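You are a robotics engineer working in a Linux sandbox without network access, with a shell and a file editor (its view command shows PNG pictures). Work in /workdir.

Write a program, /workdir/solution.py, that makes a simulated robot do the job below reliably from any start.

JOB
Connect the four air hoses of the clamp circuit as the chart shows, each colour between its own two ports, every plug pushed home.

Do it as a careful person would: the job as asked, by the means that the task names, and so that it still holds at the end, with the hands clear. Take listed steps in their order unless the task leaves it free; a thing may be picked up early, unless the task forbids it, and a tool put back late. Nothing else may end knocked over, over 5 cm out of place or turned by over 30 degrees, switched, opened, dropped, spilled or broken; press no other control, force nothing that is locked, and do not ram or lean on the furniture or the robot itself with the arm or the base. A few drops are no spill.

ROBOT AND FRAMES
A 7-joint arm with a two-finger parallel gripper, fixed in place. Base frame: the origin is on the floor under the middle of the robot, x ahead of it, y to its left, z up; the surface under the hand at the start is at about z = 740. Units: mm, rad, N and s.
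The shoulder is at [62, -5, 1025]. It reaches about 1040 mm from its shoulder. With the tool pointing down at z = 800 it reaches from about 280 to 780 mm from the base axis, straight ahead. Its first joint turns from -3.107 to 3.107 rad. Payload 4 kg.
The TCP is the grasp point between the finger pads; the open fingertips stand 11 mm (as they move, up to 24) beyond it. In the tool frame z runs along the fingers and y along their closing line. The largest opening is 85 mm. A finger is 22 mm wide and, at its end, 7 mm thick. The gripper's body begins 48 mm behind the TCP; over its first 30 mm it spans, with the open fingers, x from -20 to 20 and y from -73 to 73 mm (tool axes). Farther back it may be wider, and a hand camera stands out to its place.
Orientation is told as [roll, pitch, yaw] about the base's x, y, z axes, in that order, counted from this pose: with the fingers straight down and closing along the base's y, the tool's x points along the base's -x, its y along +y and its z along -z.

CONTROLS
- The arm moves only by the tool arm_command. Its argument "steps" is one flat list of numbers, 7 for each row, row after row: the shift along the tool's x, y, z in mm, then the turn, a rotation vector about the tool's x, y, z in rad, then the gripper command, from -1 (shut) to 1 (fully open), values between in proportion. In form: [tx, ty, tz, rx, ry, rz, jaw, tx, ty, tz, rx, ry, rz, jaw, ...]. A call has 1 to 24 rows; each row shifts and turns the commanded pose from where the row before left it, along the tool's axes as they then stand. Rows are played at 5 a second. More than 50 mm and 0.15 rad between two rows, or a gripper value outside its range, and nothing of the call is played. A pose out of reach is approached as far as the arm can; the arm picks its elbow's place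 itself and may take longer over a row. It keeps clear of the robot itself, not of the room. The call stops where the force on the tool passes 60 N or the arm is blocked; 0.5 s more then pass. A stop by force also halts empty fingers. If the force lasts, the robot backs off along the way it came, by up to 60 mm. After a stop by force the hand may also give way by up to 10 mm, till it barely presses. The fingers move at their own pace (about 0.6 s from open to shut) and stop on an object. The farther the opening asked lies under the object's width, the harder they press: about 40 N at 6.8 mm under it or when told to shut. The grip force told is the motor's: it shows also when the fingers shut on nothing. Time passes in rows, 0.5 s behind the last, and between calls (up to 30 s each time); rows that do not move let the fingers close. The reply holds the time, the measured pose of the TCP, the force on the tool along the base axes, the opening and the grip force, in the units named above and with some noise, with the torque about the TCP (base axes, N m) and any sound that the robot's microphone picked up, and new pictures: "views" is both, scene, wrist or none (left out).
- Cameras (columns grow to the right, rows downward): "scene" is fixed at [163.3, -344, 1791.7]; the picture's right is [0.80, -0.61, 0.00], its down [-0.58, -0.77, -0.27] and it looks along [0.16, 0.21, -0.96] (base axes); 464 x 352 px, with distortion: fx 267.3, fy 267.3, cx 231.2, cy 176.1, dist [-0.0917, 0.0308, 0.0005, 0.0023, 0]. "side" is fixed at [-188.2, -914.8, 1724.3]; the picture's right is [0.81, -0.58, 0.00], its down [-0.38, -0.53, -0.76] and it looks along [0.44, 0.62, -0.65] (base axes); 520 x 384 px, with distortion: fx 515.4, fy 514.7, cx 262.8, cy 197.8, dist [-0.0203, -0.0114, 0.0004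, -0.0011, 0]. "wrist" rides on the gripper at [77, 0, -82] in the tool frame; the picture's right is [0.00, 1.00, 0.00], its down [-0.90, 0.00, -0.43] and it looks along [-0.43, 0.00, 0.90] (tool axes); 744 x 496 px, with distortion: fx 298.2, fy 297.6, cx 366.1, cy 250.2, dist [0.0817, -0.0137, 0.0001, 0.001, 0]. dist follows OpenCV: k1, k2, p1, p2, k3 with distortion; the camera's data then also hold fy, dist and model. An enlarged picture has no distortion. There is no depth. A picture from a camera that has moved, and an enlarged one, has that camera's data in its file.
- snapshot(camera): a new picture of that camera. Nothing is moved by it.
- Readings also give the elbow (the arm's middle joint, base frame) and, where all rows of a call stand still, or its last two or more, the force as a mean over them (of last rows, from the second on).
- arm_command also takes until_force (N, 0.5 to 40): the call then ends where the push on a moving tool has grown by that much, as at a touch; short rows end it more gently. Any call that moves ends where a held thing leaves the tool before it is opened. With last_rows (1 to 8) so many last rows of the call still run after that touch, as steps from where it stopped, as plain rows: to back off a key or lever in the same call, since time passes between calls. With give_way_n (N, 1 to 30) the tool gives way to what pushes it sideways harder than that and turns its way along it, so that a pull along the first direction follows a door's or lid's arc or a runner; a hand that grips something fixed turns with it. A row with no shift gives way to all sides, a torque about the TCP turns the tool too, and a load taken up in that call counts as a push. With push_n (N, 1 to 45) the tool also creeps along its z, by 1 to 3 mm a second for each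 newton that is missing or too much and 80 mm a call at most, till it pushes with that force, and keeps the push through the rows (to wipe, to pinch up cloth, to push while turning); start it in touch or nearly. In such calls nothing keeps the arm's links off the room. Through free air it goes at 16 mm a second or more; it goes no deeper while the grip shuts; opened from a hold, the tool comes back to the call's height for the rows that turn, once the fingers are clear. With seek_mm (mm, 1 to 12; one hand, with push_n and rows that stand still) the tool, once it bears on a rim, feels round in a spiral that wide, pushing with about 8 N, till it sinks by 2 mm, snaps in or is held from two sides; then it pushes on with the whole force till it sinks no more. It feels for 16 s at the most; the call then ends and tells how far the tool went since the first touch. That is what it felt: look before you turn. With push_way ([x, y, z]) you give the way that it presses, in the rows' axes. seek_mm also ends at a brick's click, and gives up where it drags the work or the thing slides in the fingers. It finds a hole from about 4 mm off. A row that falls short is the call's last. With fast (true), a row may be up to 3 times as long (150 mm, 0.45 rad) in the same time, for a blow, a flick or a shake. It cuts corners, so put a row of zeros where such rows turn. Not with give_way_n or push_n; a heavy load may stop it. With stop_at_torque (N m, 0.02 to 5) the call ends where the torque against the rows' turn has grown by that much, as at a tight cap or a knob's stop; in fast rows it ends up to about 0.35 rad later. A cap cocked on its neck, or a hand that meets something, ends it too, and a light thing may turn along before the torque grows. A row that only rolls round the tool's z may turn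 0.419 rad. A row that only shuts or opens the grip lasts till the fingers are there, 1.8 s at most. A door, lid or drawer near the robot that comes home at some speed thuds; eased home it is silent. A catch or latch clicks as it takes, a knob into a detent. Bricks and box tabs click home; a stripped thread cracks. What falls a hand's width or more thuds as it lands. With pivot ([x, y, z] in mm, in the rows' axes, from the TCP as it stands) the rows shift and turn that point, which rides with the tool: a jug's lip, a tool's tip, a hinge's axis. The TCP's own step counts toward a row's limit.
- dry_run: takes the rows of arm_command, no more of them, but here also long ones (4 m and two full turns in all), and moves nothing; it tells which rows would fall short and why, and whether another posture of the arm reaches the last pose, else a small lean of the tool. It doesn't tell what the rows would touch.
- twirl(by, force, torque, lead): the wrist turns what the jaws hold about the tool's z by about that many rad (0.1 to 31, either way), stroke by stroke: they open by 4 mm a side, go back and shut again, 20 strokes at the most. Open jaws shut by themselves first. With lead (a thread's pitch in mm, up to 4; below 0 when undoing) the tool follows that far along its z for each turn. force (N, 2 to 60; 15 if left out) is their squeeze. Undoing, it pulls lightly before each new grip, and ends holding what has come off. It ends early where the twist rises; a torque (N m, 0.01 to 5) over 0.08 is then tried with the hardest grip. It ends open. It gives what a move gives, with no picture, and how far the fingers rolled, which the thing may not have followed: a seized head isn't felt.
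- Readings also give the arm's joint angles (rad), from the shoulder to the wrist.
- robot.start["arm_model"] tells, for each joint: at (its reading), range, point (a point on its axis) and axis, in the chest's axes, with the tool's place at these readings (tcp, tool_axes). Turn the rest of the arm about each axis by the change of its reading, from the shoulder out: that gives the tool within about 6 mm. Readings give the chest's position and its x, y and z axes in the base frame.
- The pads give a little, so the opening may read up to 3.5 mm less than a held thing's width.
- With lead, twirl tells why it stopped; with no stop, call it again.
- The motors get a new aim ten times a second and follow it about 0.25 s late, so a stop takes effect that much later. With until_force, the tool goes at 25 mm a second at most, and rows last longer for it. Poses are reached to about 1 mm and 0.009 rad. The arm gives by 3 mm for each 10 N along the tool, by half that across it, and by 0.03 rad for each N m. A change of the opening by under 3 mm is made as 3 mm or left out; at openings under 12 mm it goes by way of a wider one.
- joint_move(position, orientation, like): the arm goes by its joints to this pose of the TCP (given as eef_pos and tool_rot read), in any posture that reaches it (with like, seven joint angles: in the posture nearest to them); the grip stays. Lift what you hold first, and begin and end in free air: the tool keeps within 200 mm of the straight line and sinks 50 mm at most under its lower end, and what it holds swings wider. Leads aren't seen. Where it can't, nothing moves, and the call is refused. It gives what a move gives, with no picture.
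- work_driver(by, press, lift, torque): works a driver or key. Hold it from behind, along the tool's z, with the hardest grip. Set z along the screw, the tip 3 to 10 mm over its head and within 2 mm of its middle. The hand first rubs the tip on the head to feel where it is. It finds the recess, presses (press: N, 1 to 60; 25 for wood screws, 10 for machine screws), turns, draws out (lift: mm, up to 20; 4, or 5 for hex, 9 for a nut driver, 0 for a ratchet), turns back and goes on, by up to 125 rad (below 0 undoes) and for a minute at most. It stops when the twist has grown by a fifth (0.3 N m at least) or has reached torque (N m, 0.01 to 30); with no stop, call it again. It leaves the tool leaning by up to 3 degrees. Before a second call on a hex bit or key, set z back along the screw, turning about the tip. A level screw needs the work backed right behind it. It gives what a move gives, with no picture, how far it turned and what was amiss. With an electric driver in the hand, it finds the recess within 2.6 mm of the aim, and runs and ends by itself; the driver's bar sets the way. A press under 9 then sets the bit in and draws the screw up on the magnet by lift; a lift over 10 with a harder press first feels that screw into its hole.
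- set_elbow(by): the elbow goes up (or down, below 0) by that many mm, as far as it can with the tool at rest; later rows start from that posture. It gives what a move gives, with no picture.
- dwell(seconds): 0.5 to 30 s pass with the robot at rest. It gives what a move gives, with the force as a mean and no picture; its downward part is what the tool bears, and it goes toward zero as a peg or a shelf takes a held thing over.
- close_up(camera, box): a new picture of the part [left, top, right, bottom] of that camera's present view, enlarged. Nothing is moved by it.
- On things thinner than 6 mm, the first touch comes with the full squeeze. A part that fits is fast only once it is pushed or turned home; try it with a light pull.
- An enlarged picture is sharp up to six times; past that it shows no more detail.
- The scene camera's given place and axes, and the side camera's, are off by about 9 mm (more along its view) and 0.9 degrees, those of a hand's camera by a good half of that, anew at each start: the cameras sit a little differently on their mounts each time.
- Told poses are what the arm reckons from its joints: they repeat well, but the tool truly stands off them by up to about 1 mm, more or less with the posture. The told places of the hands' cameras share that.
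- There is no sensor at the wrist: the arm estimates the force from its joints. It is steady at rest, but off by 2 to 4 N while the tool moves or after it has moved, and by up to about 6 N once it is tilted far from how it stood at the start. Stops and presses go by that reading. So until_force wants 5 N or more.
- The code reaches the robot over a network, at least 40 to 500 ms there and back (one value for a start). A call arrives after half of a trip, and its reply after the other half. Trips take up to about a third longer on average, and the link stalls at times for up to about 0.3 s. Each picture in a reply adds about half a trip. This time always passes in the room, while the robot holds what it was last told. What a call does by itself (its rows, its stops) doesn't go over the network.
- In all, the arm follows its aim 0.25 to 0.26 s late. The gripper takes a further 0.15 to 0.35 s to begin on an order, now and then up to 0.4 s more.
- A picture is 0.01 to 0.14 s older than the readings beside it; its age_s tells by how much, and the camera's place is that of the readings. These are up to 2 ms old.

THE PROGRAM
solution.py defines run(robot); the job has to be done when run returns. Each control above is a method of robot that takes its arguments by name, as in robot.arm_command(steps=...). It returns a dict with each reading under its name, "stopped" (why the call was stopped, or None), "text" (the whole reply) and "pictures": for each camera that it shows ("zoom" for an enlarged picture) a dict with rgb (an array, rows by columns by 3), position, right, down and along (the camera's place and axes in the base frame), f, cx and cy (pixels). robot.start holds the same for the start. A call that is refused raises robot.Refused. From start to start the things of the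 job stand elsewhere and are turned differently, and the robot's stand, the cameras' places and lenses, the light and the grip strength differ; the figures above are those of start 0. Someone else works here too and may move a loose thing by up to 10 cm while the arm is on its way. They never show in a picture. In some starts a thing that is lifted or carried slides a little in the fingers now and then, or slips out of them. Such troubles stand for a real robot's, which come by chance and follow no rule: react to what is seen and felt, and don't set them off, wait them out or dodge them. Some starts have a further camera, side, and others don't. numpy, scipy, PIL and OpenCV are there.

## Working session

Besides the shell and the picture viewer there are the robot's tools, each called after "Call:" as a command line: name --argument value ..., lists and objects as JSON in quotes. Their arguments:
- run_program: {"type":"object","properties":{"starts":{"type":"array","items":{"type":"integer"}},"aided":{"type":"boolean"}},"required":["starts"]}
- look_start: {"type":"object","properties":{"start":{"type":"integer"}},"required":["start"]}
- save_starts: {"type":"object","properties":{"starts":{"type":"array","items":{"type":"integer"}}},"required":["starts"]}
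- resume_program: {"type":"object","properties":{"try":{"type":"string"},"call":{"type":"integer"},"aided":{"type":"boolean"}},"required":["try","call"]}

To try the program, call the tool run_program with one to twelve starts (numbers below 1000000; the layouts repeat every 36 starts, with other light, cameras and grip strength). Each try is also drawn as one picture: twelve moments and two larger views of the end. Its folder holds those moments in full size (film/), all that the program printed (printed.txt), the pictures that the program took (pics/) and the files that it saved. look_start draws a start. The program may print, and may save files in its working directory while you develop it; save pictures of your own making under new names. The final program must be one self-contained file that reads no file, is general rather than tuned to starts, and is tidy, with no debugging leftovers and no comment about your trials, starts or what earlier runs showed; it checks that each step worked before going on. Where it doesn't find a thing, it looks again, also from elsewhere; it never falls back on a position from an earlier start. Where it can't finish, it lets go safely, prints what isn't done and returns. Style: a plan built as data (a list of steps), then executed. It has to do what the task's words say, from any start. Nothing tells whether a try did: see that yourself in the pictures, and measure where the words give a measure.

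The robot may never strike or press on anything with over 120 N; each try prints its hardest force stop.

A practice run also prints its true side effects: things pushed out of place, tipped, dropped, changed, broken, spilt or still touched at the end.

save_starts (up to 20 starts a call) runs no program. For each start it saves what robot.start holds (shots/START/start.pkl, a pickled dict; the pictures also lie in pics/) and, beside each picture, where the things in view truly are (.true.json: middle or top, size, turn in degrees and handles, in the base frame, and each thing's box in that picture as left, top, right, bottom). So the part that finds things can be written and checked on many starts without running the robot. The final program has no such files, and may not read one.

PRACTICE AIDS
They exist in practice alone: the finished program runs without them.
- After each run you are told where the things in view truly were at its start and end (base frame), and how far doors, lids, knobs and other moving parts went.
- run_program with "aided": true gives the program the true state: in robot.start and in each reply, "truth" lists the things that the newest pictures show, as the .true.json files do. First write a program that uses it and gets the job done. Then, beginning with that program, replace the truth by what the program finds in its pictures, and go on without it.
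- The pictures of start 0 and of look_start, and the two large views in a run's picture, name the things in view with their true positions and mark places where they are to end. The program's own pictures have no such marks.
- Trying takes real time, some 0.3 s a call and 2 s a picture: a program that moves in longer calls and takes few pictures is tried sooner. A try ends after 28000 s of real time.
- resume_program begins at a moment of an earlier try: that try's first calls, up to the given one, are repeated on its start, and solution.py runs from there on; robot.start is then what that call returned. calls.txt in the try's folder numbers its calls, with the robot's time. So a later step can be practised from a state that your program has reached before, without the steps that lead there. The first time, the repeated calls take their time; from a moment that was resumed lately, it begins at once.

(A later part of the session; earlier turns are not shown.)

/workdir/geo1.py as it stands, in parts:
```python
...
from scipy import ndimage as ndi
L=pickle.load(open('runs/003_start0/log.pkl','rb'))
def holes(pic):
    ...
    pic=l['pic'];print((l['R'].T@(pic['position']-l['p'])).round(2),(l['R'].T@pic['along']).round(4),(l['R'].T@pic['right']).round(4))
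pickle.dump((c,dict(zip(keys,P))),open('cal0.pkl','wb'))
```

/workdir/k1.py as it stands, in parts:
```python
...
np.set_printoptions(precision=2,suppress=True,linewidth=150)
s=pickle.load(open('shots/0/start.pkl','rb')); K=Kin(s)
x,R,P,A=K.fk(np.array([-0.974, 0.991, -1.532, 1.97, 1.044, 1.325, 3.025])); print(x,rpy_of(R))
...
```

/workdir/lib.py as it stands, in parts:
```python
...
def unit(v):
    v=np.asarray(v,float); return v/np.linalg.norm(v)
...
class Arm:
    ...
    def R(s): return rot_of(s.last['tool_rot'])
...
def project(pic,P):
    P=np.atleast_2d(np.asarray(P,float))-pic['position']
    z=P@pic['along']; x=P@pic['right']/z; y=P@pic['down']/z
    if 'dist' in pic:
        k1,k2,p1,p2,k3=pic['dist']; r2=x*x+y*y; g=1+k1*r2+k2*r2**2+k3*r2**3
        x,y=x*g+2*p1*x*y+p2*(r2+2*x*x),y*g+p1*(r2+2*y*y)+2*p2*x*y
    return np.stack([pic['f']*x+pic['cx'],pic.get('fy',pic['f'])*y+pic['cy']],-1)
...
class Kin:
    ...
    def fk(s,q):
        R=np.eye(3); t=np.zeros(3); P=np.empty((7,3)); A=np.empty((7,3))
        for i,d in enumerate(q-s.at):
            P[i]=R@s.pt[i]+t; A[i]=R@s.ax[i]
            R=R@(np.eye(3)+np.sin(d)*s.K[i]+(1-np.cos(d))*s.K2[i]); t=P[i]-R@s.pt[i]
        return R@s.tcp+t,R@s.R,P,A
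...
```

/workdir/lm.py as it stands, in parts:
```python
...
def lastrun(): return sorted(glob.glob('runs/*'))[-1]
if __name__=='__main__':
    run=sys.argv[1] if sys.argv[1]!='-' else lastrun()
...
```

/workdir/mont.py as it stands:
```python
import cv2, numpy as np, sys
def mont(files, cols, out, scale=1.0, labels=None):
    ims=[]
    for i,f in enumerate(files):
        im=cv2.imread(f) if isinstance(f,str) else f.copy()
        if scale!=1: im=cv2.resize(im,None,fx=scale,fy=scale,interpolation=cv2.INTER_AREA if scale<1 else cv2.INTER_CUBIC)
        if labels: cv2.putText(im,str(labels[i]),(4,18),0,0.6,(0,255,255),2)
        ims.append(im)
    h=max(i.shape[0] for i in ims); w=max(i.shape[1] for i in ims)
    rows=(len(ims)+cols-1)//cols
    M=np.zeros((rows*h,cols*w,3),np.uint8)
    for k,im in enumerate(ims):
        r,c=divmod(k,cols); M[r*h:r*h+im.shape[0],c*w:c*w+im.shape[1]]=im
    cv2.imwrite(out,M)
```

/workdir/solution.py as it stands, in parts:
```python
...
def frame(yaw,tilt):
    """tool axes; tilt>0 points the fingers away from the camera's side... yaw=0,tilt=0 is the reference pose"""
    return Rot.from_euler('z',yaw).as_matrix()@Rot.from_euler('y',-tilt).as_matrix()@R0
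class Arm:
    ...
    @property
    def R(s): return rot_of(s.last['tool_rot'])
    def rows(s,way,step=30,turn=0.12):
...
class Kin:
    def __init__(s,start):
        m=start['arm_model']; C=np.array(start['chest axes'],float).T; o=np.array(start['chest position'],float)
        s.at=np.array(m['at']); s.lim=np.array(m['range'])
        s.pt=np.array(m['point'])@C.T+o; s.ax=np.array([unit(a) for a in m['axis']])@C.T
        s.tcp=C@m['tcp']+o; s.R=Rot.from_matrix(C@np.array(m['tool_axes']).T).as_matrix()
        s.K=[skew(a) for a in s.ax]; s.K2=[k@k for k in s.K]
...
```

View /workdir/v/a.png

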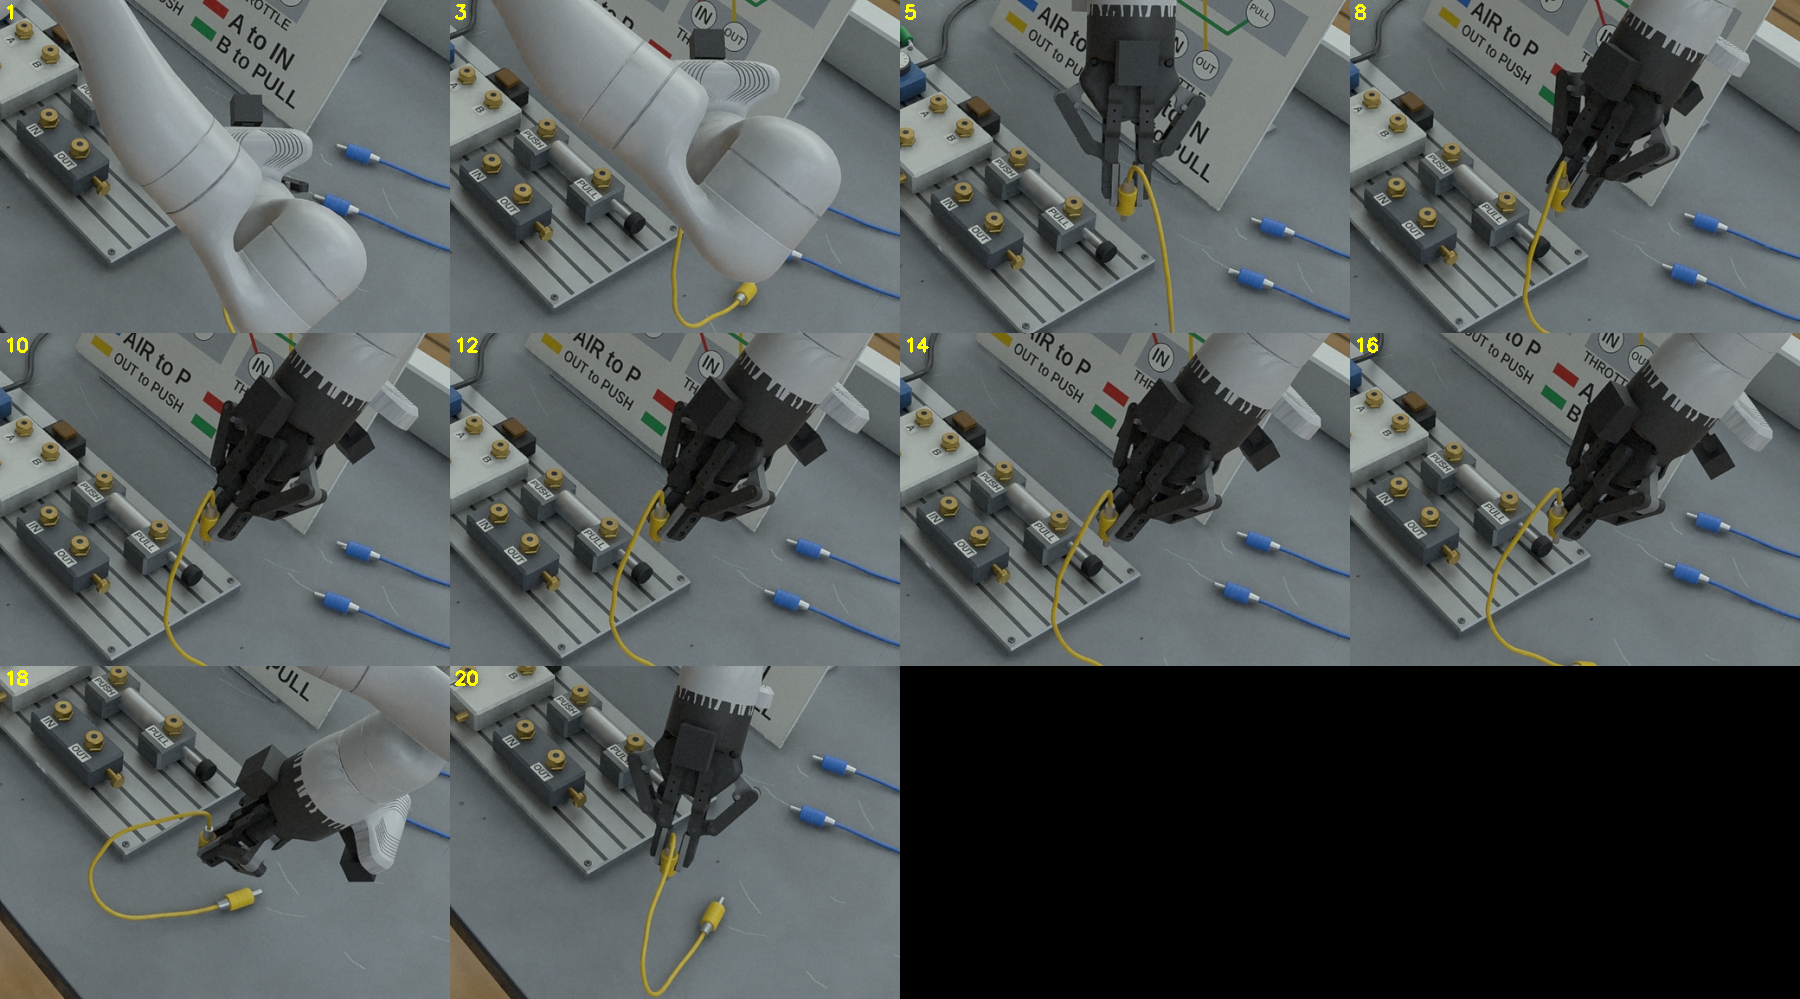

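```bash
cd /workdir; cat > g3.py <<'E'
from lib import *
from mont import mont
L=pickle.load(open('runs/003_start0/log.pkl','rb'))
c,PP=pickle.load(open('cal0.pkl','rb'))
def cam(l):
    pic=dict(l['pic']); R=l['R']; Q=R@Rot.from_rotvec(c[3:]).as_matrix()@R.T
    pic['position']=pic['position']+R@c[:3]
    for k in('right','down','along'): pic[k]=Q@pic[k]
    return pic
def rect(pic,z,s=3.0):
    vs=np.arange(200,-300,-1/s); us=np.arange(160,-80,-1/s)
    V,U=np.meshgrid(vs,us); W=np.stack([U+PP['P'][0],V+PP['P'][1],np.full_like(U,z)],-1)
    u=project(pic,W.reshape(-1,3)).reshape(*U.shape,2).astype(np.float32)
    im=cv2.remap(pic['rgb'],u[...,0],u[...,1],cv2.INTER_CUBIC)
    im=(255*(im/255.)**0.7).astype(np.uint8)[...,::-1].copy()
    for v in range(-280,200,20): x=int((200-v)*s); cv2.line(im,(x,0),(x,2000),(160,160,0),1); cv2.putText(im,str(v),(x,12),0,.4,(0,0,255),1)
    for u in range(-60,160,20): y=int((160-u)*s); cv2.line(im,(0,y),(2000,y),(160,160,0),1); cv2.putText(im,str(u),(0,y),0,.4,(0,0,255),1)
    return im
if __name__=='__main__':
    mont([rect(cam(L[0]),786)],1,'v/a.png')
    from geo1 import ray
    def tri(obs):
        A=np.zeros((3,3)); b=np.zeros(3)
        for i,u in obs:
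            p=cam(L[i]); d=unit(ray(p,u)[0]); M=np.eye(3)-np.outer(d,d); A+=M; b+=M@p['position']
        return (np.linalg.solve(A,b)-[*PP['P'][:2],0]).round(1)
    print('plate FR',tri([(0,(124,162)),(1,(756-744,143)),(3,(808-744,586-500))]))
    print('plate FL',tri([(0,(531,159)),(1,(1341-744,140)),(2,(476,582-500))]))
    print('plate BR',tri([(0,(143,311)),(1,(793-744,354)),(3,(849-744,841-500))]))
    print('gauge',tri([(0,(484,262)),(1,(1282-744,289)),(2,(390,756-500)),(6,(566,1251-1000))]))
    print('valve BL',tri([(1,(1185-744,311)),(2,(283,788-500)),(3,(1327-744,789-500))]))
    print('button',tri([(0,(372,296)),(1,(1115-744,334)),(2,(198,819-500))]))
    print('supply',tri([(1,(1228-744,172)),(2,(341,613-500))]))
    print('thr',tri([(1,(852-744,172)),(3,(928-744,612-500))]))
    print('knob',tri([(0,(152,278)),(1,(797-744,310)),(3,(858-744,786-500))]))
    print('sil',tri([(1,(1160-744,149)),(2,(249,582-500)),(3,(1305-744,578-500)),(6,(449,1070-1000))]))
    print('thr knob',tri([(0,(181,202)),(1,(834-744,200)),(3,(905-744,653-500))]))
E
python3 g3.py | tail -11
```

```text
plate FR [ -44.9 -275.7  755.7]
plate FL [-45.6 178.5 753.4]
plate BR [ 129.4 -277.4  754.1]
gauge [ 64.5 121.3 790.3]
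valve BL [ 85.8  53.  782.9]
button [ 1.035e+02 -2.000e-01  7.867e+02]
supply [-23.5  89.8 766.3]
thr [ -21.4 -186.   785.4]
knob [  83.6 -249.1  773.6]
sil [-40.6  35.  770.3]
thr knob [  -1.1 -207.3  777.1]
```

View /workdir/v/a.png

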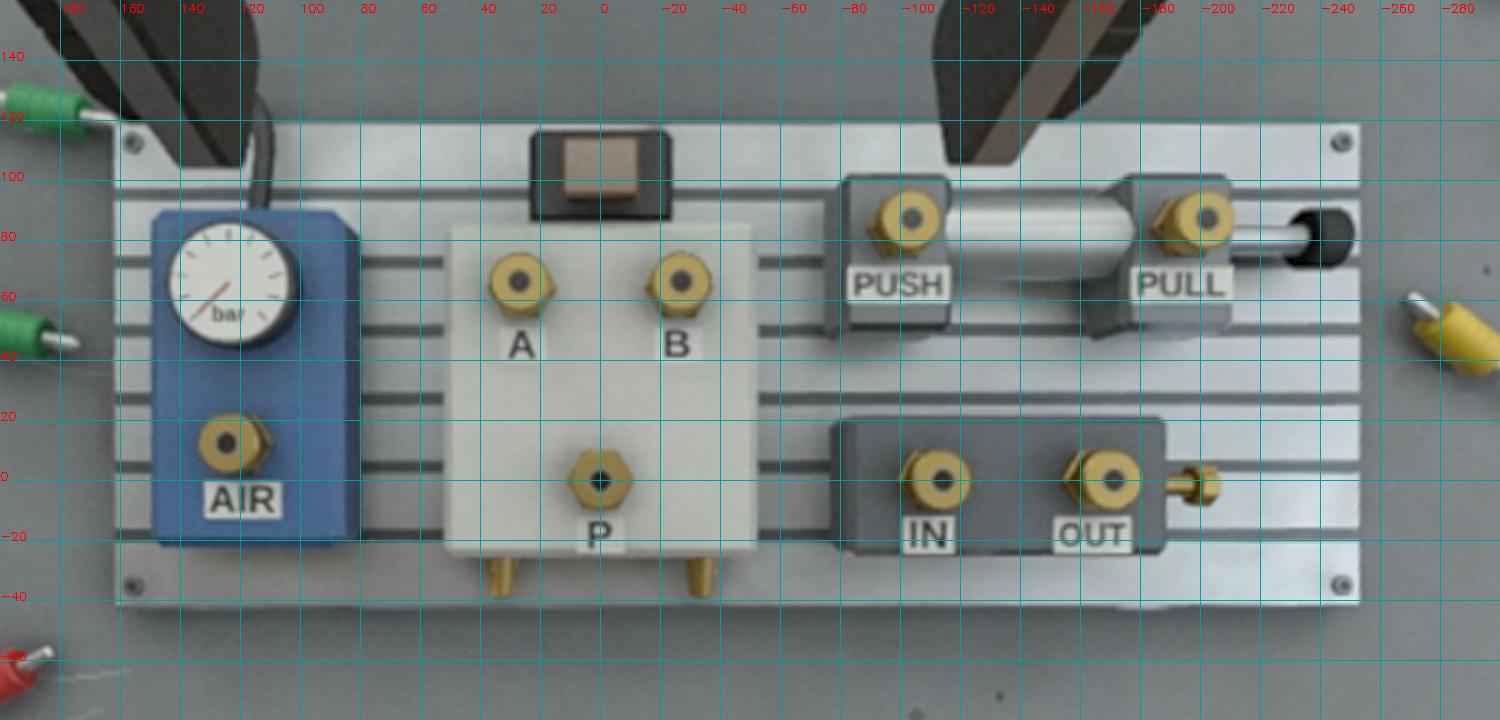

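```bash
cd /workdir; cat > k2.py <<'E'
from lib import *
import json
np.set_printoptions(precision=2,suppress=True,linewidth=150)
s=pickle.load(open('shots/0/start.pkl','rb')); K=Kin(s)
def follow(q,qe,k=0,W=np.ones(7)):
    q=np.array(q,float); p0,R0_,_,_=K.fk(q); p1,R1,_,_=K.fk(np.array(qe,float)); rv=Rot.from_matrix(R0_.T@R1).as_rotvec()
    for t in np.linspace(0,1,60):
        p=p0+(p1-p0)*t; R=R0_@Rot.from_rotvec(rv*t).as_matrix()
        for it in range(2):
            x,Q,P,A=K.fk(q)
            e=np.r_[(p-x)/300,Rot.from_matrix(R@Q.T).as_rotvec()]
            J=np.vstack([np.cross(A,x-P).T/300,A.T]); Ji=(W[:,None]*J.T)@np.linalg.inv(J@(W[:,None]*J.T)+1e-6*np.eye(6))
            q+=Ji@e
    return q
for a,b in [([0.76,1.15,0.1,1.08,0.34,1.77,-2.7],[-0.55,0.52,-0.81,2.18,-0.52,0.31,-1.59]),([-0.55,0.52,-0.81,2.18,-0.52,0.31,-1.59],[-1.12, 0.74, -0.66, 1.94, -0.25, 0.73, -1.17]),([-1.24, 1, -.05, 1.11, -0.74, 1.64, 2.3],[-1.23, 1.25, -.04, 1.1, -0.73, 1.47, 2.47]),([-1.23, 1.25, -.04, 1.1, -0.73, 1.47, 2.47],[-0.24, 0.57, 0.44, 1.49, 0.41, 1.17, 1.37]),([-0.24, 0.57, 0.44, 1.49, 0.41, 1.17, 1.37],[-0.49, 0.96, 0.54, 0.74, .04, 1.91, 0.92]),([0.311, 0.445, -0.377, 1.304, 0.161, 1.422, 2.463],[-0.414, 0.485, -0.476, 1.477, 0.202, 1.531, 3.056])]:
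    print(np.array(b),follow(a,b))
for i in range(20):
    t=json.load(open(f'shots/{i}/pics/000_scene.true.json'))['things']
    print(i,{x['foot_top_z'][0] for x in t if 'plug' in x['name']},[(x['name'][0],int(np.hypot(*x['centre'][:2])),int(np.degrees(np.arctan2(x['centre'][1],x['centre'][0])))) for x in t if 'plug' in x['name']].__repr__().replace("'",'').replace(', ',' '))
E
python3 k2.py; cat runs/009_start0/calls.txt | sed -n 1,4p
```

```text
[-0.55  0.52 -0.81  2.18 -0.52  0.31 -1.59] [-0.55  0.52 -0.81  2.18 -0.52  0.31 -1.59]
[-1.12  0.74 -0.66  1.94 -0.25  0.73 -1.17] [-1.13  0.74 -0.67  1.94 -0.24  0.73 -1.18]
[-1.23  1.25 -0.04  1.1  -0.73  1.47  2.47] [-1.23  1.25 -0.04  1.1  -0.73  1.47  2.47]
[-0.24  0.57  0.44  1.49  0.41  1.17  1.37] [-0.11  0.61  0.66  1.5   0.27  1.13  1.48]
[-0.49  0.96  0.54  0.74  0.04  1.91  0.92] [-0.49  0.96  0.55  0.74  0.03  1.91  0.92]
[-0.41  0.48 -0.48  1.48  0.2   1.53  3.06] [-0.28  0.46 -0.27  1.48  0.12  1.52  3.14]
0 {740.0} [(b 711 -34) (b 754 -28) (r 358 29) (r 441 29) (y 575 -39) (y 659 -39) (g 472 20) (g 547 16)]
1 {740.0} [(b 726 -63) (b 810 -63) (r 549 -16) (r 633 -18) (y 556 -84) (y 640 -83) (g 711 -27) (g 793 -25)]
2 {740.0} [(b 623 -20) (b 700 -17) (r 384 38) (r 453 31) (y 494 -48) (y 531 -40) (g 525 26) (g 609 26)]
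3 {740.0} [(b 650 -34) (b 731 -32) (r 287 26) (r 348 16) (y 423 -53) (y 503 -50) (g 518 16) (g 599 14)]
4 {740.0} [(b 721 -75) (b 804 -74) (r 458 -16) (r 535 -20) (y 556 -82) (y 635 -79) (g 714 -25) (g 794 -27)]
5 {740.0} [(b 639 -27) (b 720 -25) (r 508 40) (r 575 35) (y 411 -37) (y 495 -37) (g 656 27) (g 729 24)]
6 {740.0} [(b 591 -36) (b 642 -30) (r 317 38) (r 362 26) (y 489 -45) (y 560 -40) (g 436 38) (g 495 30)]
7 {740.0} [(b 633 -37) (b 714 -35) (r 309 34) (r 392 34) (y 510 -44) (y 583 -39) (g 500 26) (g 572 21)]
8 {740.0} [(b 708 -70) (b 764 -65) (r 543 -19) (r 607 -25) (y 597 -81) (y 664 -77) (g 660 -17) (g 723 -22)]
9 {740.0} [(b 692 -31) (b 775 -30) (r 319 17) (r 403 19) (y 519 -48) (y 600 -46) (g 531 15) (g 595 10)]
10 {740.0} [(b 627 -24) (b 693 -19) (r 450 47) (r 478 37) (y 450 -38) (y 508 -30) (g 576 33) (g 650 30)]
11 {740.0} [(b 733 -33) (b 817 -32) (r 387 18) (r 469 16) (y 471 -50) (y 519 -42) (g 529 14) (g 603 10)]
12 {740.0} [(b 474 -40) (b 550 -36) (r 331 40) (r 389 31) (y 452 -45) (y 508 -37) (g 570 23) (g 614 16)]
13 {740.0} [(b 622 -18) (b 705 -19) (r 414 38) (r 491 34) (y 436 -42) (y 515 -38) (g 637 29) (g 696 24)]
14 {740.0} [(b 721 -34) (b 781 -29) (r 443 21) (r 520 17) (y 576 -51) (y 600 -43) (g 570 14) (g 651 11)]
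15 {740.0} [(b 734 -73) (b 784 -68) (r 539 -18) (r 619 -21) (y 485 -79) (y 568 -78) (g 675 -24) (g 755 -26)]
16 {740.0} [(b 616 -38) (b 648 -31) (r 258 21) (r 339 16) (y 421 -52) (y 490 -46) (g 539 25) (g 603 19)]
17 {740.0} [(b 631 -30) (b 681 -24) (r 408 39) (r 489 36) (y 514 -43) (y 548 -34) (g 623 28) (g 707 28)]
18 {740.0} [(b 694 -35) (b 776 -33) (r 456 29) (r 532 25) (y 583 -43) (y 607 -35) (g 604 19) (g 686 17)]
19 {740.0} [(b 756 -34) (b 829 -31) (r 404 17) (r 477 12) (y 626 -42) (y 701 -38) (g 521 19) (g 601 16)]
1 4.8 s joint_move
2 7.0 s arm_command
3 8.8 s arm_command
4 10.1 s arm_command
```

```bash
cd /workdir; mkdir -p src; cat > src/a_base.py <<'E'
"""Connect the four air hoses of the clamp circuit.

The hand camera finds the board and is calibrated on its ports. Each plug is then found in two
or more pictures, taken with a leaning hand, stood upright over its port and pushed home.
Units: mm, rad, N. Poses are 4 x 4 matrices in the base frame unless said otherwise.
"""
import itertools

import cv2
import numpy as np
from scipy import ndimage
from scipy.optimize import least_squares
from scipy.spatial.transform import Rotation

# ------------------------------------------------------------------ the parts
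# Board frame: origin on the bench under port P, x towards the chart, y to the left, z up.
PORTS = {"AIR": (12, 120), "P": (0, 0), "A": (64, 26), "B": (64, -26),
         "IN": (0, -110), "OUT": (0, -165), "PUSH": (84, -100), "PULL": (84, -195)}
PORT_HEIGHT = 58.0
BENCH_Z = 740.0                       # first guess; measured from the ports

UP = np.array([0.0, 0.0, 1.0])
TOOL_DOWN = np.diag([-1.0, 1.0, -1.0])


class Trouble(Exception):
    """A step did not work; the message says how."""


# ------------------------------------------------------------------ geometry
def unit(v):
    v = np.asarray(v, float)
    return v / np.maximum(np.linalg.norm(v, axis=-1, keepdims=True), 1e-12)


def heading(angle):
    return np.array([np.cos(angle), np.sin(angle), 0.0])


def wrap(angle):
    return (angle + np.pi) % (2 * np.pi) - np.pi


def turn(vector):
    return Rotation.from_rotvec(vector).as_matrix()


def turn_of(matrix):
    return Rotation.from_matrix(matrix).as_rotvec()


def pose(axes=np.eye(3), place=(0, 0, 0)):
    T = np.eye(4)
    T[:3, :3], T[:3, 3] = axes, place
    return T


def inverse(T):
    return pose(T[:3, :3].T, -T[:3, :3].T @ T[:3, 3])


def carried(T, points):
    return np.asarray(points, float) @ T[:3, :3].T + T[:3, 3]


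def shifted(T, by):
    return pose(T[:3, :3], T[:3, 3] + by)


def across(axis, hint=UP):
    """The unit vector square to the axis that is nearest to the hint."""
    rest = hint - axis * (hint @ axis)
    return unit(rest) if np.linalg.norm(rest) > 1e-6 else across(axis, np.roll(hint, 1))


def between(A, B, shares):
    """Poses on the straight way from A to B."""
    shares = np.asarray(shares, float)[:, None]
    T = np.tile(np.eye(4), (len(shares), 1, 1))
    T[:, :3, :3] = A[:3, :3] @ turn(shares * turn_of(A[:3, :3].T @ B[:3, :3]))
    T[:, :3, 3] = A[:3, 3] + shares * (B[:3, 3] - A[:3, 3])
    return T


def gap(A, B):
    """Distance and angle between two poses."""
    return np.linalg.norm(B[:3, 3] - A[:3, 3]), np.linalg.norm(turn_of(A[:3, :3].T @ B[:3, :3]))


def cut_up(way, stride, angle):
    """A list of poses, cut into steps of at most this stride and angle (the first left out)."""
    steps = []
    for A, B in zip(way, way[1:]):
        far, turned = gap(A, B)
        n = max(1, int(np.ceil(max(far / stride, turned / angle))))
        steps.extend(between(A, B, np.arange(1, n + 1) / n))
    return np.array(steps)


def tool_pose(reading):
    return pose(Rotation.from_euler("xyz", reading["tool_rot"]).as_matrix() @ TOOL_DOWN,
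                reading["eef_pos"])


class Kinematics:
    """The arm's joints, for many postures at once."""

    def __init__(self, start):
        model = start["arm_model"]
        chest = pose(np.array(start["chest axes"], float).T, start["chest position"])
        self.at = np.array(model["at"])
        self.low, self.high = np.array(model["range"]).T
        self.points = carried(chest, model["point"])
        self.axes = unit(np.array(model["axis"]) @ chest[:3, :3].T)
        self.tool = chest @ pose(turn(turn_of(np.array(model["tool_axes"]).T)), model["tcp"])
        self.cross = np.cross(np.eye(3), self.axes[:, None, :])

    def forward(self, q):
        """Tool poses, joint places and joint axes."""
        R, t = np.tile(np.eye(3), (len(q), 1, 1)), np.zeros((len(q), 3))
        places, axes = np.empty((2, len(q), 7, 3))
        for i, K in enumerate(self.cross):
            places[:, i], axes[:, i] = R @ self.points[i] + t, R @ self.axes[i]
            d = (q[:, i] - self.at[i])[:, None, None]
            R = R @ (np.eye(3) + np.sin(d) * K + (1 - np.cos(d)) * (K @ K))
            t = places[:, i] - R @ self.points[i]
        T = np.tile(np.eye(4), (len(q), 1, 1))
        T[:, :3, :3], T[:, :3, 3] = R @ self.tool[:3, :3], R @ self.tool[:3, 3] + t
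        return T, places, axes

    def _step(self, q, goal, swivel=None):
        T, places, axes = self.forward(q)
        error = np.hstack([(goal[:, :3, 3] - T[:, :3, 3]) / 300,
                           turn_of(goal[:, :3, :3] @ T[:, :3, :3].transpose(0, 2, 1))])
        Jt = np.concatenate([np.cross(axes, T[:, None, :3, 3] - places) / 300, axes], axis=2)
        if swivel is not None:
            Jt[:, 2] = 0
        J = Jt.transpose(0, 2, 1)
        dq = (Jt @ np.linalg.solve(J @ Jt + 2e-4 * np.eye(6), error[..., None]))[..., 0]
        dq *= np.minimum(1, 0.5 / np.abs(dq).max(axis=1, keepdims=True).clip(1e-9))
        return q + dq, np.linalg.norm(error, axis=1)

    def margin(self, q):
        """How far the postures are from the joints' ends and from a stretched elbow."""
        return np.minimum(np.minimum(q - self.low, self.high - q).min(axis=-1), q[..., 3] - 0.25)

    def solve(self, goals, swivel):
        """Elbow-up postures with the third joint at swivel, and their margins (below 0: none)."""
        wrist = goals[:, :3, 3] - 310 * goals[:, :3, 2] - self.points[0]
        q = np.tile([0.0, 0.7, 0.0, 1.4, 0.0, 1.0, 0.0], (len(goals), 1))
        q[:, 0], q[:, 2] = np.arctan2(wrist[:, 1], wrist[:, 0]), swivel
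        T = self.forward(q)[0]
        q[:, 6] = -np.arctan2(np.sum(goals[:, :3, 0] * T[:, :3, 1], axis=1),
                              np.sum(goals[:, :3, 0] * T[:, :3, 0], axis=1))
        for _ in range(22):
            q, error = self._step(q, goals, swivel)
        q = wrap(q)
        return q, np.where((error < 2e-3) & (q[:, 1] > 0), self.margin(q), -1.0)

    def follow(self, q, ways):
        """Postures along ways (n, steps, 4, 4) as rows would move the arm, and their margins."""
        trail, margin = [], self.margin(q)
        for goal in ways.transpose(1, 0, 2, 3):
            before = q
            for _ in range(3):
                q, error = self._step(q, goal)
            jerky = (error > 5e-3) | (np.abs(q - before).max(axis=1) > 0.7)
            margin = np.minimum(margin, np.where(jerky, -1.0, self.margin(q)))
            trail.append(q)
        return np.stack(trail, axis=1), margin


# ------------------------------------------------------------------ pictures
class View:
    """One picture with its camera; fix is the camera's true pose in its told frame."""

    def __init__(self, picture, fix=np.eye(4)):
        self.rgb = np.asarray(picture["rgb"], np.float32)
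        axes = np.stack([picture["right"], picture["down"], picture["along"]], axis=1)
        self.told = pose(turn(turn_of(axes)), picture["position"])
        self.camera = self.told @ fix
        self.f = np.array([picture["f"], picture.get("fy", picture["f"])])
        self.middle = np.array([picture["cx"], picture["cy"]])
        self.dist = np.array(picture.get("dist", np.zeros(5)), float)
        self.size = np.array(self.rgb.shape[1::-1])

    @property
    def eye(self):
        return self.camera[:3, 3]

    def depth(self, points):
        return (np.asarray(points) - self.eye) @ self.camera[:3, 2]

    def pixels(self, points, camera=None):
        local = carried(inverse(self.camera if camera is None else camera), points)
        x, y = np.moveaxis(local[..., :2] / local[..., 2:].clip(1.0), -1, 0).clip(-2, 2)
        k1, k2, p1, p2, k3 = self.dist
        r2 = x * x + y * y
        bend = 1 + r2 * (k1 + r2 * (k2 + r2 * k3))
        return np.stack([x * bend + 2 * p1 * x * y + p2 * (r2 + 2 * x * x),
                         y * bend + p1 * (r2 + 2 * y * y) + 2 * p2 * x * y], -1) * self.f + self.middle

    def rays(self, pixels):
        K = np.array([[self.f[0], 0, self.middle[0]], [0, self.f[1], self.middle[1]], [0, 0, 1]])
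        flat = cv2.undistortPoints(np.asarray(pixels, float).reshape(-1, 1, 2), K, self.dist)[:, 0]
        return unit(np.c_[flat, np.ones(len(flat))] @ self.camera[:3, :3].T)

    def at_height(self, pixels, z):
        rays = self.rays(pixels)
        return self.eye + rays * ((z - self.eye[2]) / rays[:, 2])[:, None]

    def shows(self, pixels, rim=2):
        return np.all((pixels >= rim) & (pixels <= self.size - 1 - rim), axis=-1)


def sample(image, pixels):
    """The image's values at these pixels, interpolated; 0 outside."""
    flat = np.asarray(pixels, np.float32).reshape(-1, 2)
    grid = np.pad(flat, ((0, -len(flat) % 512), (0, 0))).reshape(-1, 512, 2)
    values = cv2.remap(image, grid, None, cv2.INTER_LINEAR)
    return values.reshape(-1, *image.shape[2:])[:len(flat)].reshape(*np.shape(pixels)[:-1], *image.shape[2:])


def balanced(rgb):
    """The picture without its colour cast, judged by its grey parts."""
    few = rgb[::4, ::4].reshape(-1, 3)
    few = few[(few.min(axis=1) > 25) & (few.max(axis=1) < 245)]
    gain = np.ones(3, np.float32)
    for spread in (0.3, 0.15):
        even = few * gain
        grey = few[np.ptp(even, axis=1) < spread * even.max(axis=1)]
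        if len(grey) > 100:
            gain = np.median(grey.mean(axis=1, keepdims=True) / grey, axis=0)
    return rgb * gain.astype(np.float32)


E
cat > src/b_board.py <<'E'
# ------------------------------------------------------------------ finding the board
def brass(view):
    """How brass-coloured each pixel is, from 0 to 1."""
    r, g, b = cv2.split(balanced(view.rgb))
    return ((np.minimum(r, 1.3 * g) - b) / (r + 20) / 0.45).clip(0, 1).astype(np.float32)


def ring_response(flat, grain):
    """Where a level map with this many mm a pixel shows a brass ring round a bore."""
    span = np.arange(-int(17 / grain), int(17 / grain) + 1) * grain
    x, y = np.meshgrid(span, span)
    radius = np.hypot(x, y)

    def mean(zone):
        return cv2.filter2D(flat, -1, (zone / zone.sum()).astype(np.float32))

    ring = (radius > 4.8) & (radius < 8.0)
    weakest = np.min([mean(ring & (side > 0)) for side in (x, -x, y, -y)], axis=0)
    return weakest - mean(radius < 3.2), mean((radius > 14) & (radius < 17))


def level_grid(middle, half, grain):
    span = np.arange(-half, half + grain / 2, grain)
    x, y = np.meshgrid(span, span)
    return np.stack([x, y, 0 * x], axis=-1) + middle


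def ring_places(view, z):
    """Places at height z where the picture shows something like a port."""
    grid = level_grid(np.r_[view.eye[:2], z], 520, 1.0)
    bore, around = ring_response(sample(brass(view), view.pixels(grid)), 1.0)
    score = bore - 0.5 * around
    peaks = (score == ndimage.maximum_filter(score, 15)) & (score > 0.12)
    return grid[peaks][np.argsort(-score[peaks])[:40], :2]


def match_board(places):
    """The board's pose that puts most ports on these places, and how many those are."""
    model = np.array([complex(*xy) for xy in PORTS.values()])
    seen = places[:, 0] + 1j * places[:, 1]
    best = (0, 0, None)
    for i, j in itertools.combinations(range(len(model)), 2):
        factors = (seen[None] - seen[:, None]) / (model[j] - model[i])
        for k, m in zip(*np.nonzero(np.abs(np.abs(factors) - 1) < 0.12)):
            off = np.abs((seen[k] + factors[k, m] * (model - model[i]))[:, None] - seen)
            hit = off.min(axis=1) < 6
            found = (hit.sum(), -off.min(axis=1)[hit].sum(), (model[hit], seen[off.argmin(axis=1)[hit]]))
            best = max(best, found, key=lambda f: f[:2])
    if best[0] < 2:
        return None, 0
    return board_pose(*best[2], BENCH_Z), best[0]


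def board_pose(model, seen, z):
    """The level pose that takes model points to seen ones (both complex)."""
    angle = np.angle(np.sum((seen - seen.mean()) * np.conj(model - model.mean())))
    origin = seen.mean() - np.exp(1j * angle) * model.mean()
    return pose(turn(angle * UP), [origin.real, origin.imag, z])


def bore_pixel(view, tint, port, within):
    """The pixel of the bore's middle within so many mm of this port, or None."""
    grain = 0.25
    grid = level_grid(port, within + 10, grain)
    pixels = view.pixels(grid)
    if not view.shows(view.pixels(level_grid(port, 8, 8))).all() or unit(view.eye - port)[2] < 0.3:
        return None
    flat = sample(tint, pixels)
    score = ring_response(flat, grain)[0] * (np.linalg.norm(grid - port, axis=-1) <= within)
    if score.max() < 0.3:
        return None
    middle = grid[np.unravel_index(score.argmax(), score.shape)]
    for _ in range(3):
        radius = np.linalg.norm(grid - middle, axis=-1)
        rim, bore = np.median(flat[(radius > 5) & (radius < 7.5)]), np.median(flat[radius < 2.5])
        weight = ((0.75 * rim + 0.25 * bore - flat) / (0.5 * (rim - bore) + 1e-6)).clip(0, 1) * (radius < 6)
        if not 25 < weight.sum() * grain ** 2 < 85:
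            return None
        middle = np.tensordot(weight, grid, 2) / weight.sum()
    return view.pixels(middle)


def calibrate(views, board):
    """The hand camera's error, the board's pose and the ports' places from several views."""
    names = list(PORTS)
    model = np.array([(*PORTS[name], PORT_HEIGHT) for name in names], float)
    tints = [brass(view) for view in views]

    def unpack(x):
        placed = board @ pose(turn(x[9] * UP), x[6:9])
        return pose(turn(x[3:6]), x[:3]), placed, carried(placed, model + x[10:].reshape(-1, 3))

    x = np.zeros(10 + model.size)
    for within in (20, 8, 3):
        fix, _, ports = unpack(x)
        sightings = []
        for view, tint in zip(views, tints):
            view.camera = view.told @ fix
            found = [(i, bore_pixel(view, tint, port, within)) for i, port in enumerate(ports)]
            found = [(i, pixel) for i, pixel in found if pixel is not None]
            if found:
                sightings.append((view, [i for i, _ in found], np.array([pixel for _, pixel in found])))
        if len(sightings) < 3:
            return None

        def misses(x):
            fix, _, ports = unpack(x)
            return np.concatenate([(view.pixels(ports[which], view.told @ fix) - pixels).ravel()
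                                   for view, which, pixels in sightings]
                                  + [x[:3] / 25, x[3:6] / 0.04, x[10:] / 2])

        fit = least_squares(misses, x, loss="soft_l1", f_scale=0.4, x_scale="jac")
        x = fit.x
    errors = np.abs(fit.fun[:-6 - model.size])
    if len(errors) < 44 or np.median(errors) > 0.5:
        return None
    fix, placed, ports = unpack(x)
    return fix, placed, dict(zip(names, ports))


E
cat > src/x_survey.py <<'E'
import pickle
SIGHT=unit([-0.27,0,0.96]); EYE=np.array([77.,0,-84])
def sight_poses(target,direction,distance,rolls):
    d=unit(direction); out=[]
    B=np.stack([np.cross([0,1,0],SIGHT),[0,1,0],SIGHT],1)
    for r in rolls:
        x=across(d,heading(r)); R=np.stack([x,np.cross(d,x),d],1)@B.T
        out.append(pose(R,target-d*distance-R@EYE))
    return np.array(out)
def run(robot):
    K=Kinematics(robot.start); views=[]; raw=[]
    def look(target,direction,distance,roll):
        T=sight_poses(np.array(target,float),direction,distance,[roll]*5); q,m=K.solve(T,np.array([0,.4,-.4,.8,-.8]))
        i=np.argmax(np.minimum(m,0.4)-0.01*np.abs(q[:,2]))
        if m[i]<0.03: print('unreachable',target,direction); return
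        try: r=robot.joint_move(position=T[i,:3,3].tolist(),orientation=Rotation.from_matrix(T[i,:3,:3]@TOOL_DOWN).as_euler('xyz').tolist(),like=q[i].tolist())
        except robot.Refused as e: print('refused',e); return
        pic=robot.snapshot(camera='wrist')['pictures']['wrist']; raw.append(pic); return View(pic)
    b0=np.arctan2(robot.start['eef_pos'][1],robot.start['eef_pos'][0])
    for db in (0,-.6,.6):
        b=b0*0.5-0.2+db
        v=look(heading(b)*460+[0,0,740],-UP,400,b)
        board,n=match_board(ring_places(v,798)); print('n',n)
        if n>=5: break
    yaw=np.arctan2(board[1,0],board[0,0]); mid=carried(board,[40,-40,58]); Rb=board[:3,:3]
    for d,dist,roll,off in [((0,0,-1),230,0,0),((0,.5,-1),230,1.5,0),((0,-.5,-1),230,-1.5,0),((.5,0,-1),230,0,0),((-.3,0,-1),230,0,0)]:
        v=look(mid,Rb@d,dist,yaw+roll)
        if v: views.append(v)
    res=calibrate(views,board)
    if res is None: print('no calib')
    else:
        fix,board,ports=res
        print('fix',fix[:3,3].round(1),turn_of(fix[:3,:3]).round(4),'board',board[:3,3].round(1),np.degrees(np.arctan2(board[1,0],board[0,0])).round(1))
    for side in (290,-390):
        for d in ((0.15,0.35,-1),(0.15,-0.35,-1)):
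            look(carried(board,[40,side,0]),Rb@d,280,yaw)
    look(carried(board,[170,-50,0]),Rb@(0.4,0,-1),420,yaw)
    pickle.dump(dict(raw=raw,res=res,truth=robot.start.get('truth')),open('survey.pkl','wb'))
E
cat src/a_base.py src/b_board.py src/x_survey.py > solution.py
cat > t1.py <<'E'
import pickle,time,numpy as np
from solution import *
np.set_printoptions(precision=2,suppress=True,linewidth=150)
L=pickle.load(open('runs/003_start0/log.pkl','rb'))
views=[View(l['pic']) for l in L[:8]]
t=time.time(); board,n=match_board(ring_places(views[0],798)); print(board,n,time.time()-t)
fix,b,ports=calibrate(views,board); print(fix,b,ports,time.time()-t)
for i in range(20):
    s=pickle.load(open(f'shots/{i}/start.pkl','rb')); pl=ring_places(View(s['pictures']['wrist']),798); b,n=match_board(pl); print(i,len(pl),n,end=' | ')
K=Kinematics(s); T=sight_poses(np.array([450,0,740.]),-UP,400,np.arange(0,6.2,.5)); q,m=K.solve(T,0); print(np.c_[q,m])
E
python3 t1.py
```

```text
[[  1.    -0.01   0.   385.26]
 [  0.01   1.     0.   -43.96]
 [  0.     0.     1.   740.  ]
 [  0.     0.     0.     1.  ]] 8 0.4283013343811035
[[  1.    -0.01  -0.01  -1.16]
 [  0.01   1.    -0.     4.  ]
 [  0.01   0.     1.   -10.73]
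 [  0.     0.     0.     1.  ]] [[  1.    -0.     0.   388.05]
 [  0.     1.     0.   -50.25]
 [  0.     0.     1.   740.46]
 [  0.     0.     0.     1.  ]] {'AIR': array([399.98,  69.7 , 798.38]), 'P': array([388.06, -50.28, 798.34]), 'A': array([452.03, -24.26, 798.4 ]), 'B': array([452.06, -76.24, 798.32]), 'IN': array([ 388.21, -160.25,  798.5 ]), 'OUT': array([ 388.22, -215.24,  798.47]), 'PUSH': array([ 472.08, -150.19,  798.5 ]), 'PULL': array([ 472.17, -244.92,  798.76])} 3.761103868484497
0 4 4 | 1 4 4 | 2 8 8 | 3 8 8 | 4 4 2 | 5 1 0 | 6 9 7 | 7 8 8 | 8 3 2 | 9 5 5 | 10 6 5 | 11 8 8 | 12 5 5 | 13 6 6 | 14 0 0 | 15 6 6 | 16 8 8 | 17 8 6 | 18 4 4 | 19 4 4 | [[-0.01 -0.1   0.    2.02 -0.    0.95  0.01 -1.  ]
 [-0.24 -0.04  0.    1.96 -0.22  1.02  0.83 -1.  ]
 [-0.35  0.1   0.    1.82 -0.29  1.18  1.45  0.71]
 [-0.34  0.25  0.    1.63 -0.27  1.34  1.92  0.7 ]
 [-0.27  0.39  0.    1.44 -0.21  1.5   2.31  0.54]
 [-0.16  0.49  0.    1.28 -0.12  1.62  2.67  0.38]
 [-0.04  0.53  0.    1.2  -0.03  1.68  3.04  0.01]
 [ 0.09  0.52  0.    1.22  0.07  1.66 -2.87  0.18]
 [ 0.21  0.45  0.    1.34  0.16  1.57 -2.51  0.47]
 [ 0.3   0.33  0.    1.52  0.24  1.43 -2.14  0.61]
 [ 0.35  0.18  0.    1.72  0.29  1.27 -1.72  0.77]
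 [ 0.31  0.03  0.    1.89  0.27  1.1  -1.2   0.64]
 [ 0.14 -0.08  0.    2.    0.13  0.97 -0.48 -1.  ]]
```

```bash
cd /workdir; sed -i 's/(q\[:, 1\] > 0)/(q[:, 1] > -0.5)/' src/a_base.py; cat src/a_base.py src/b_board.py src/x_survey.py > solution.py
```

```text
(no output)
```

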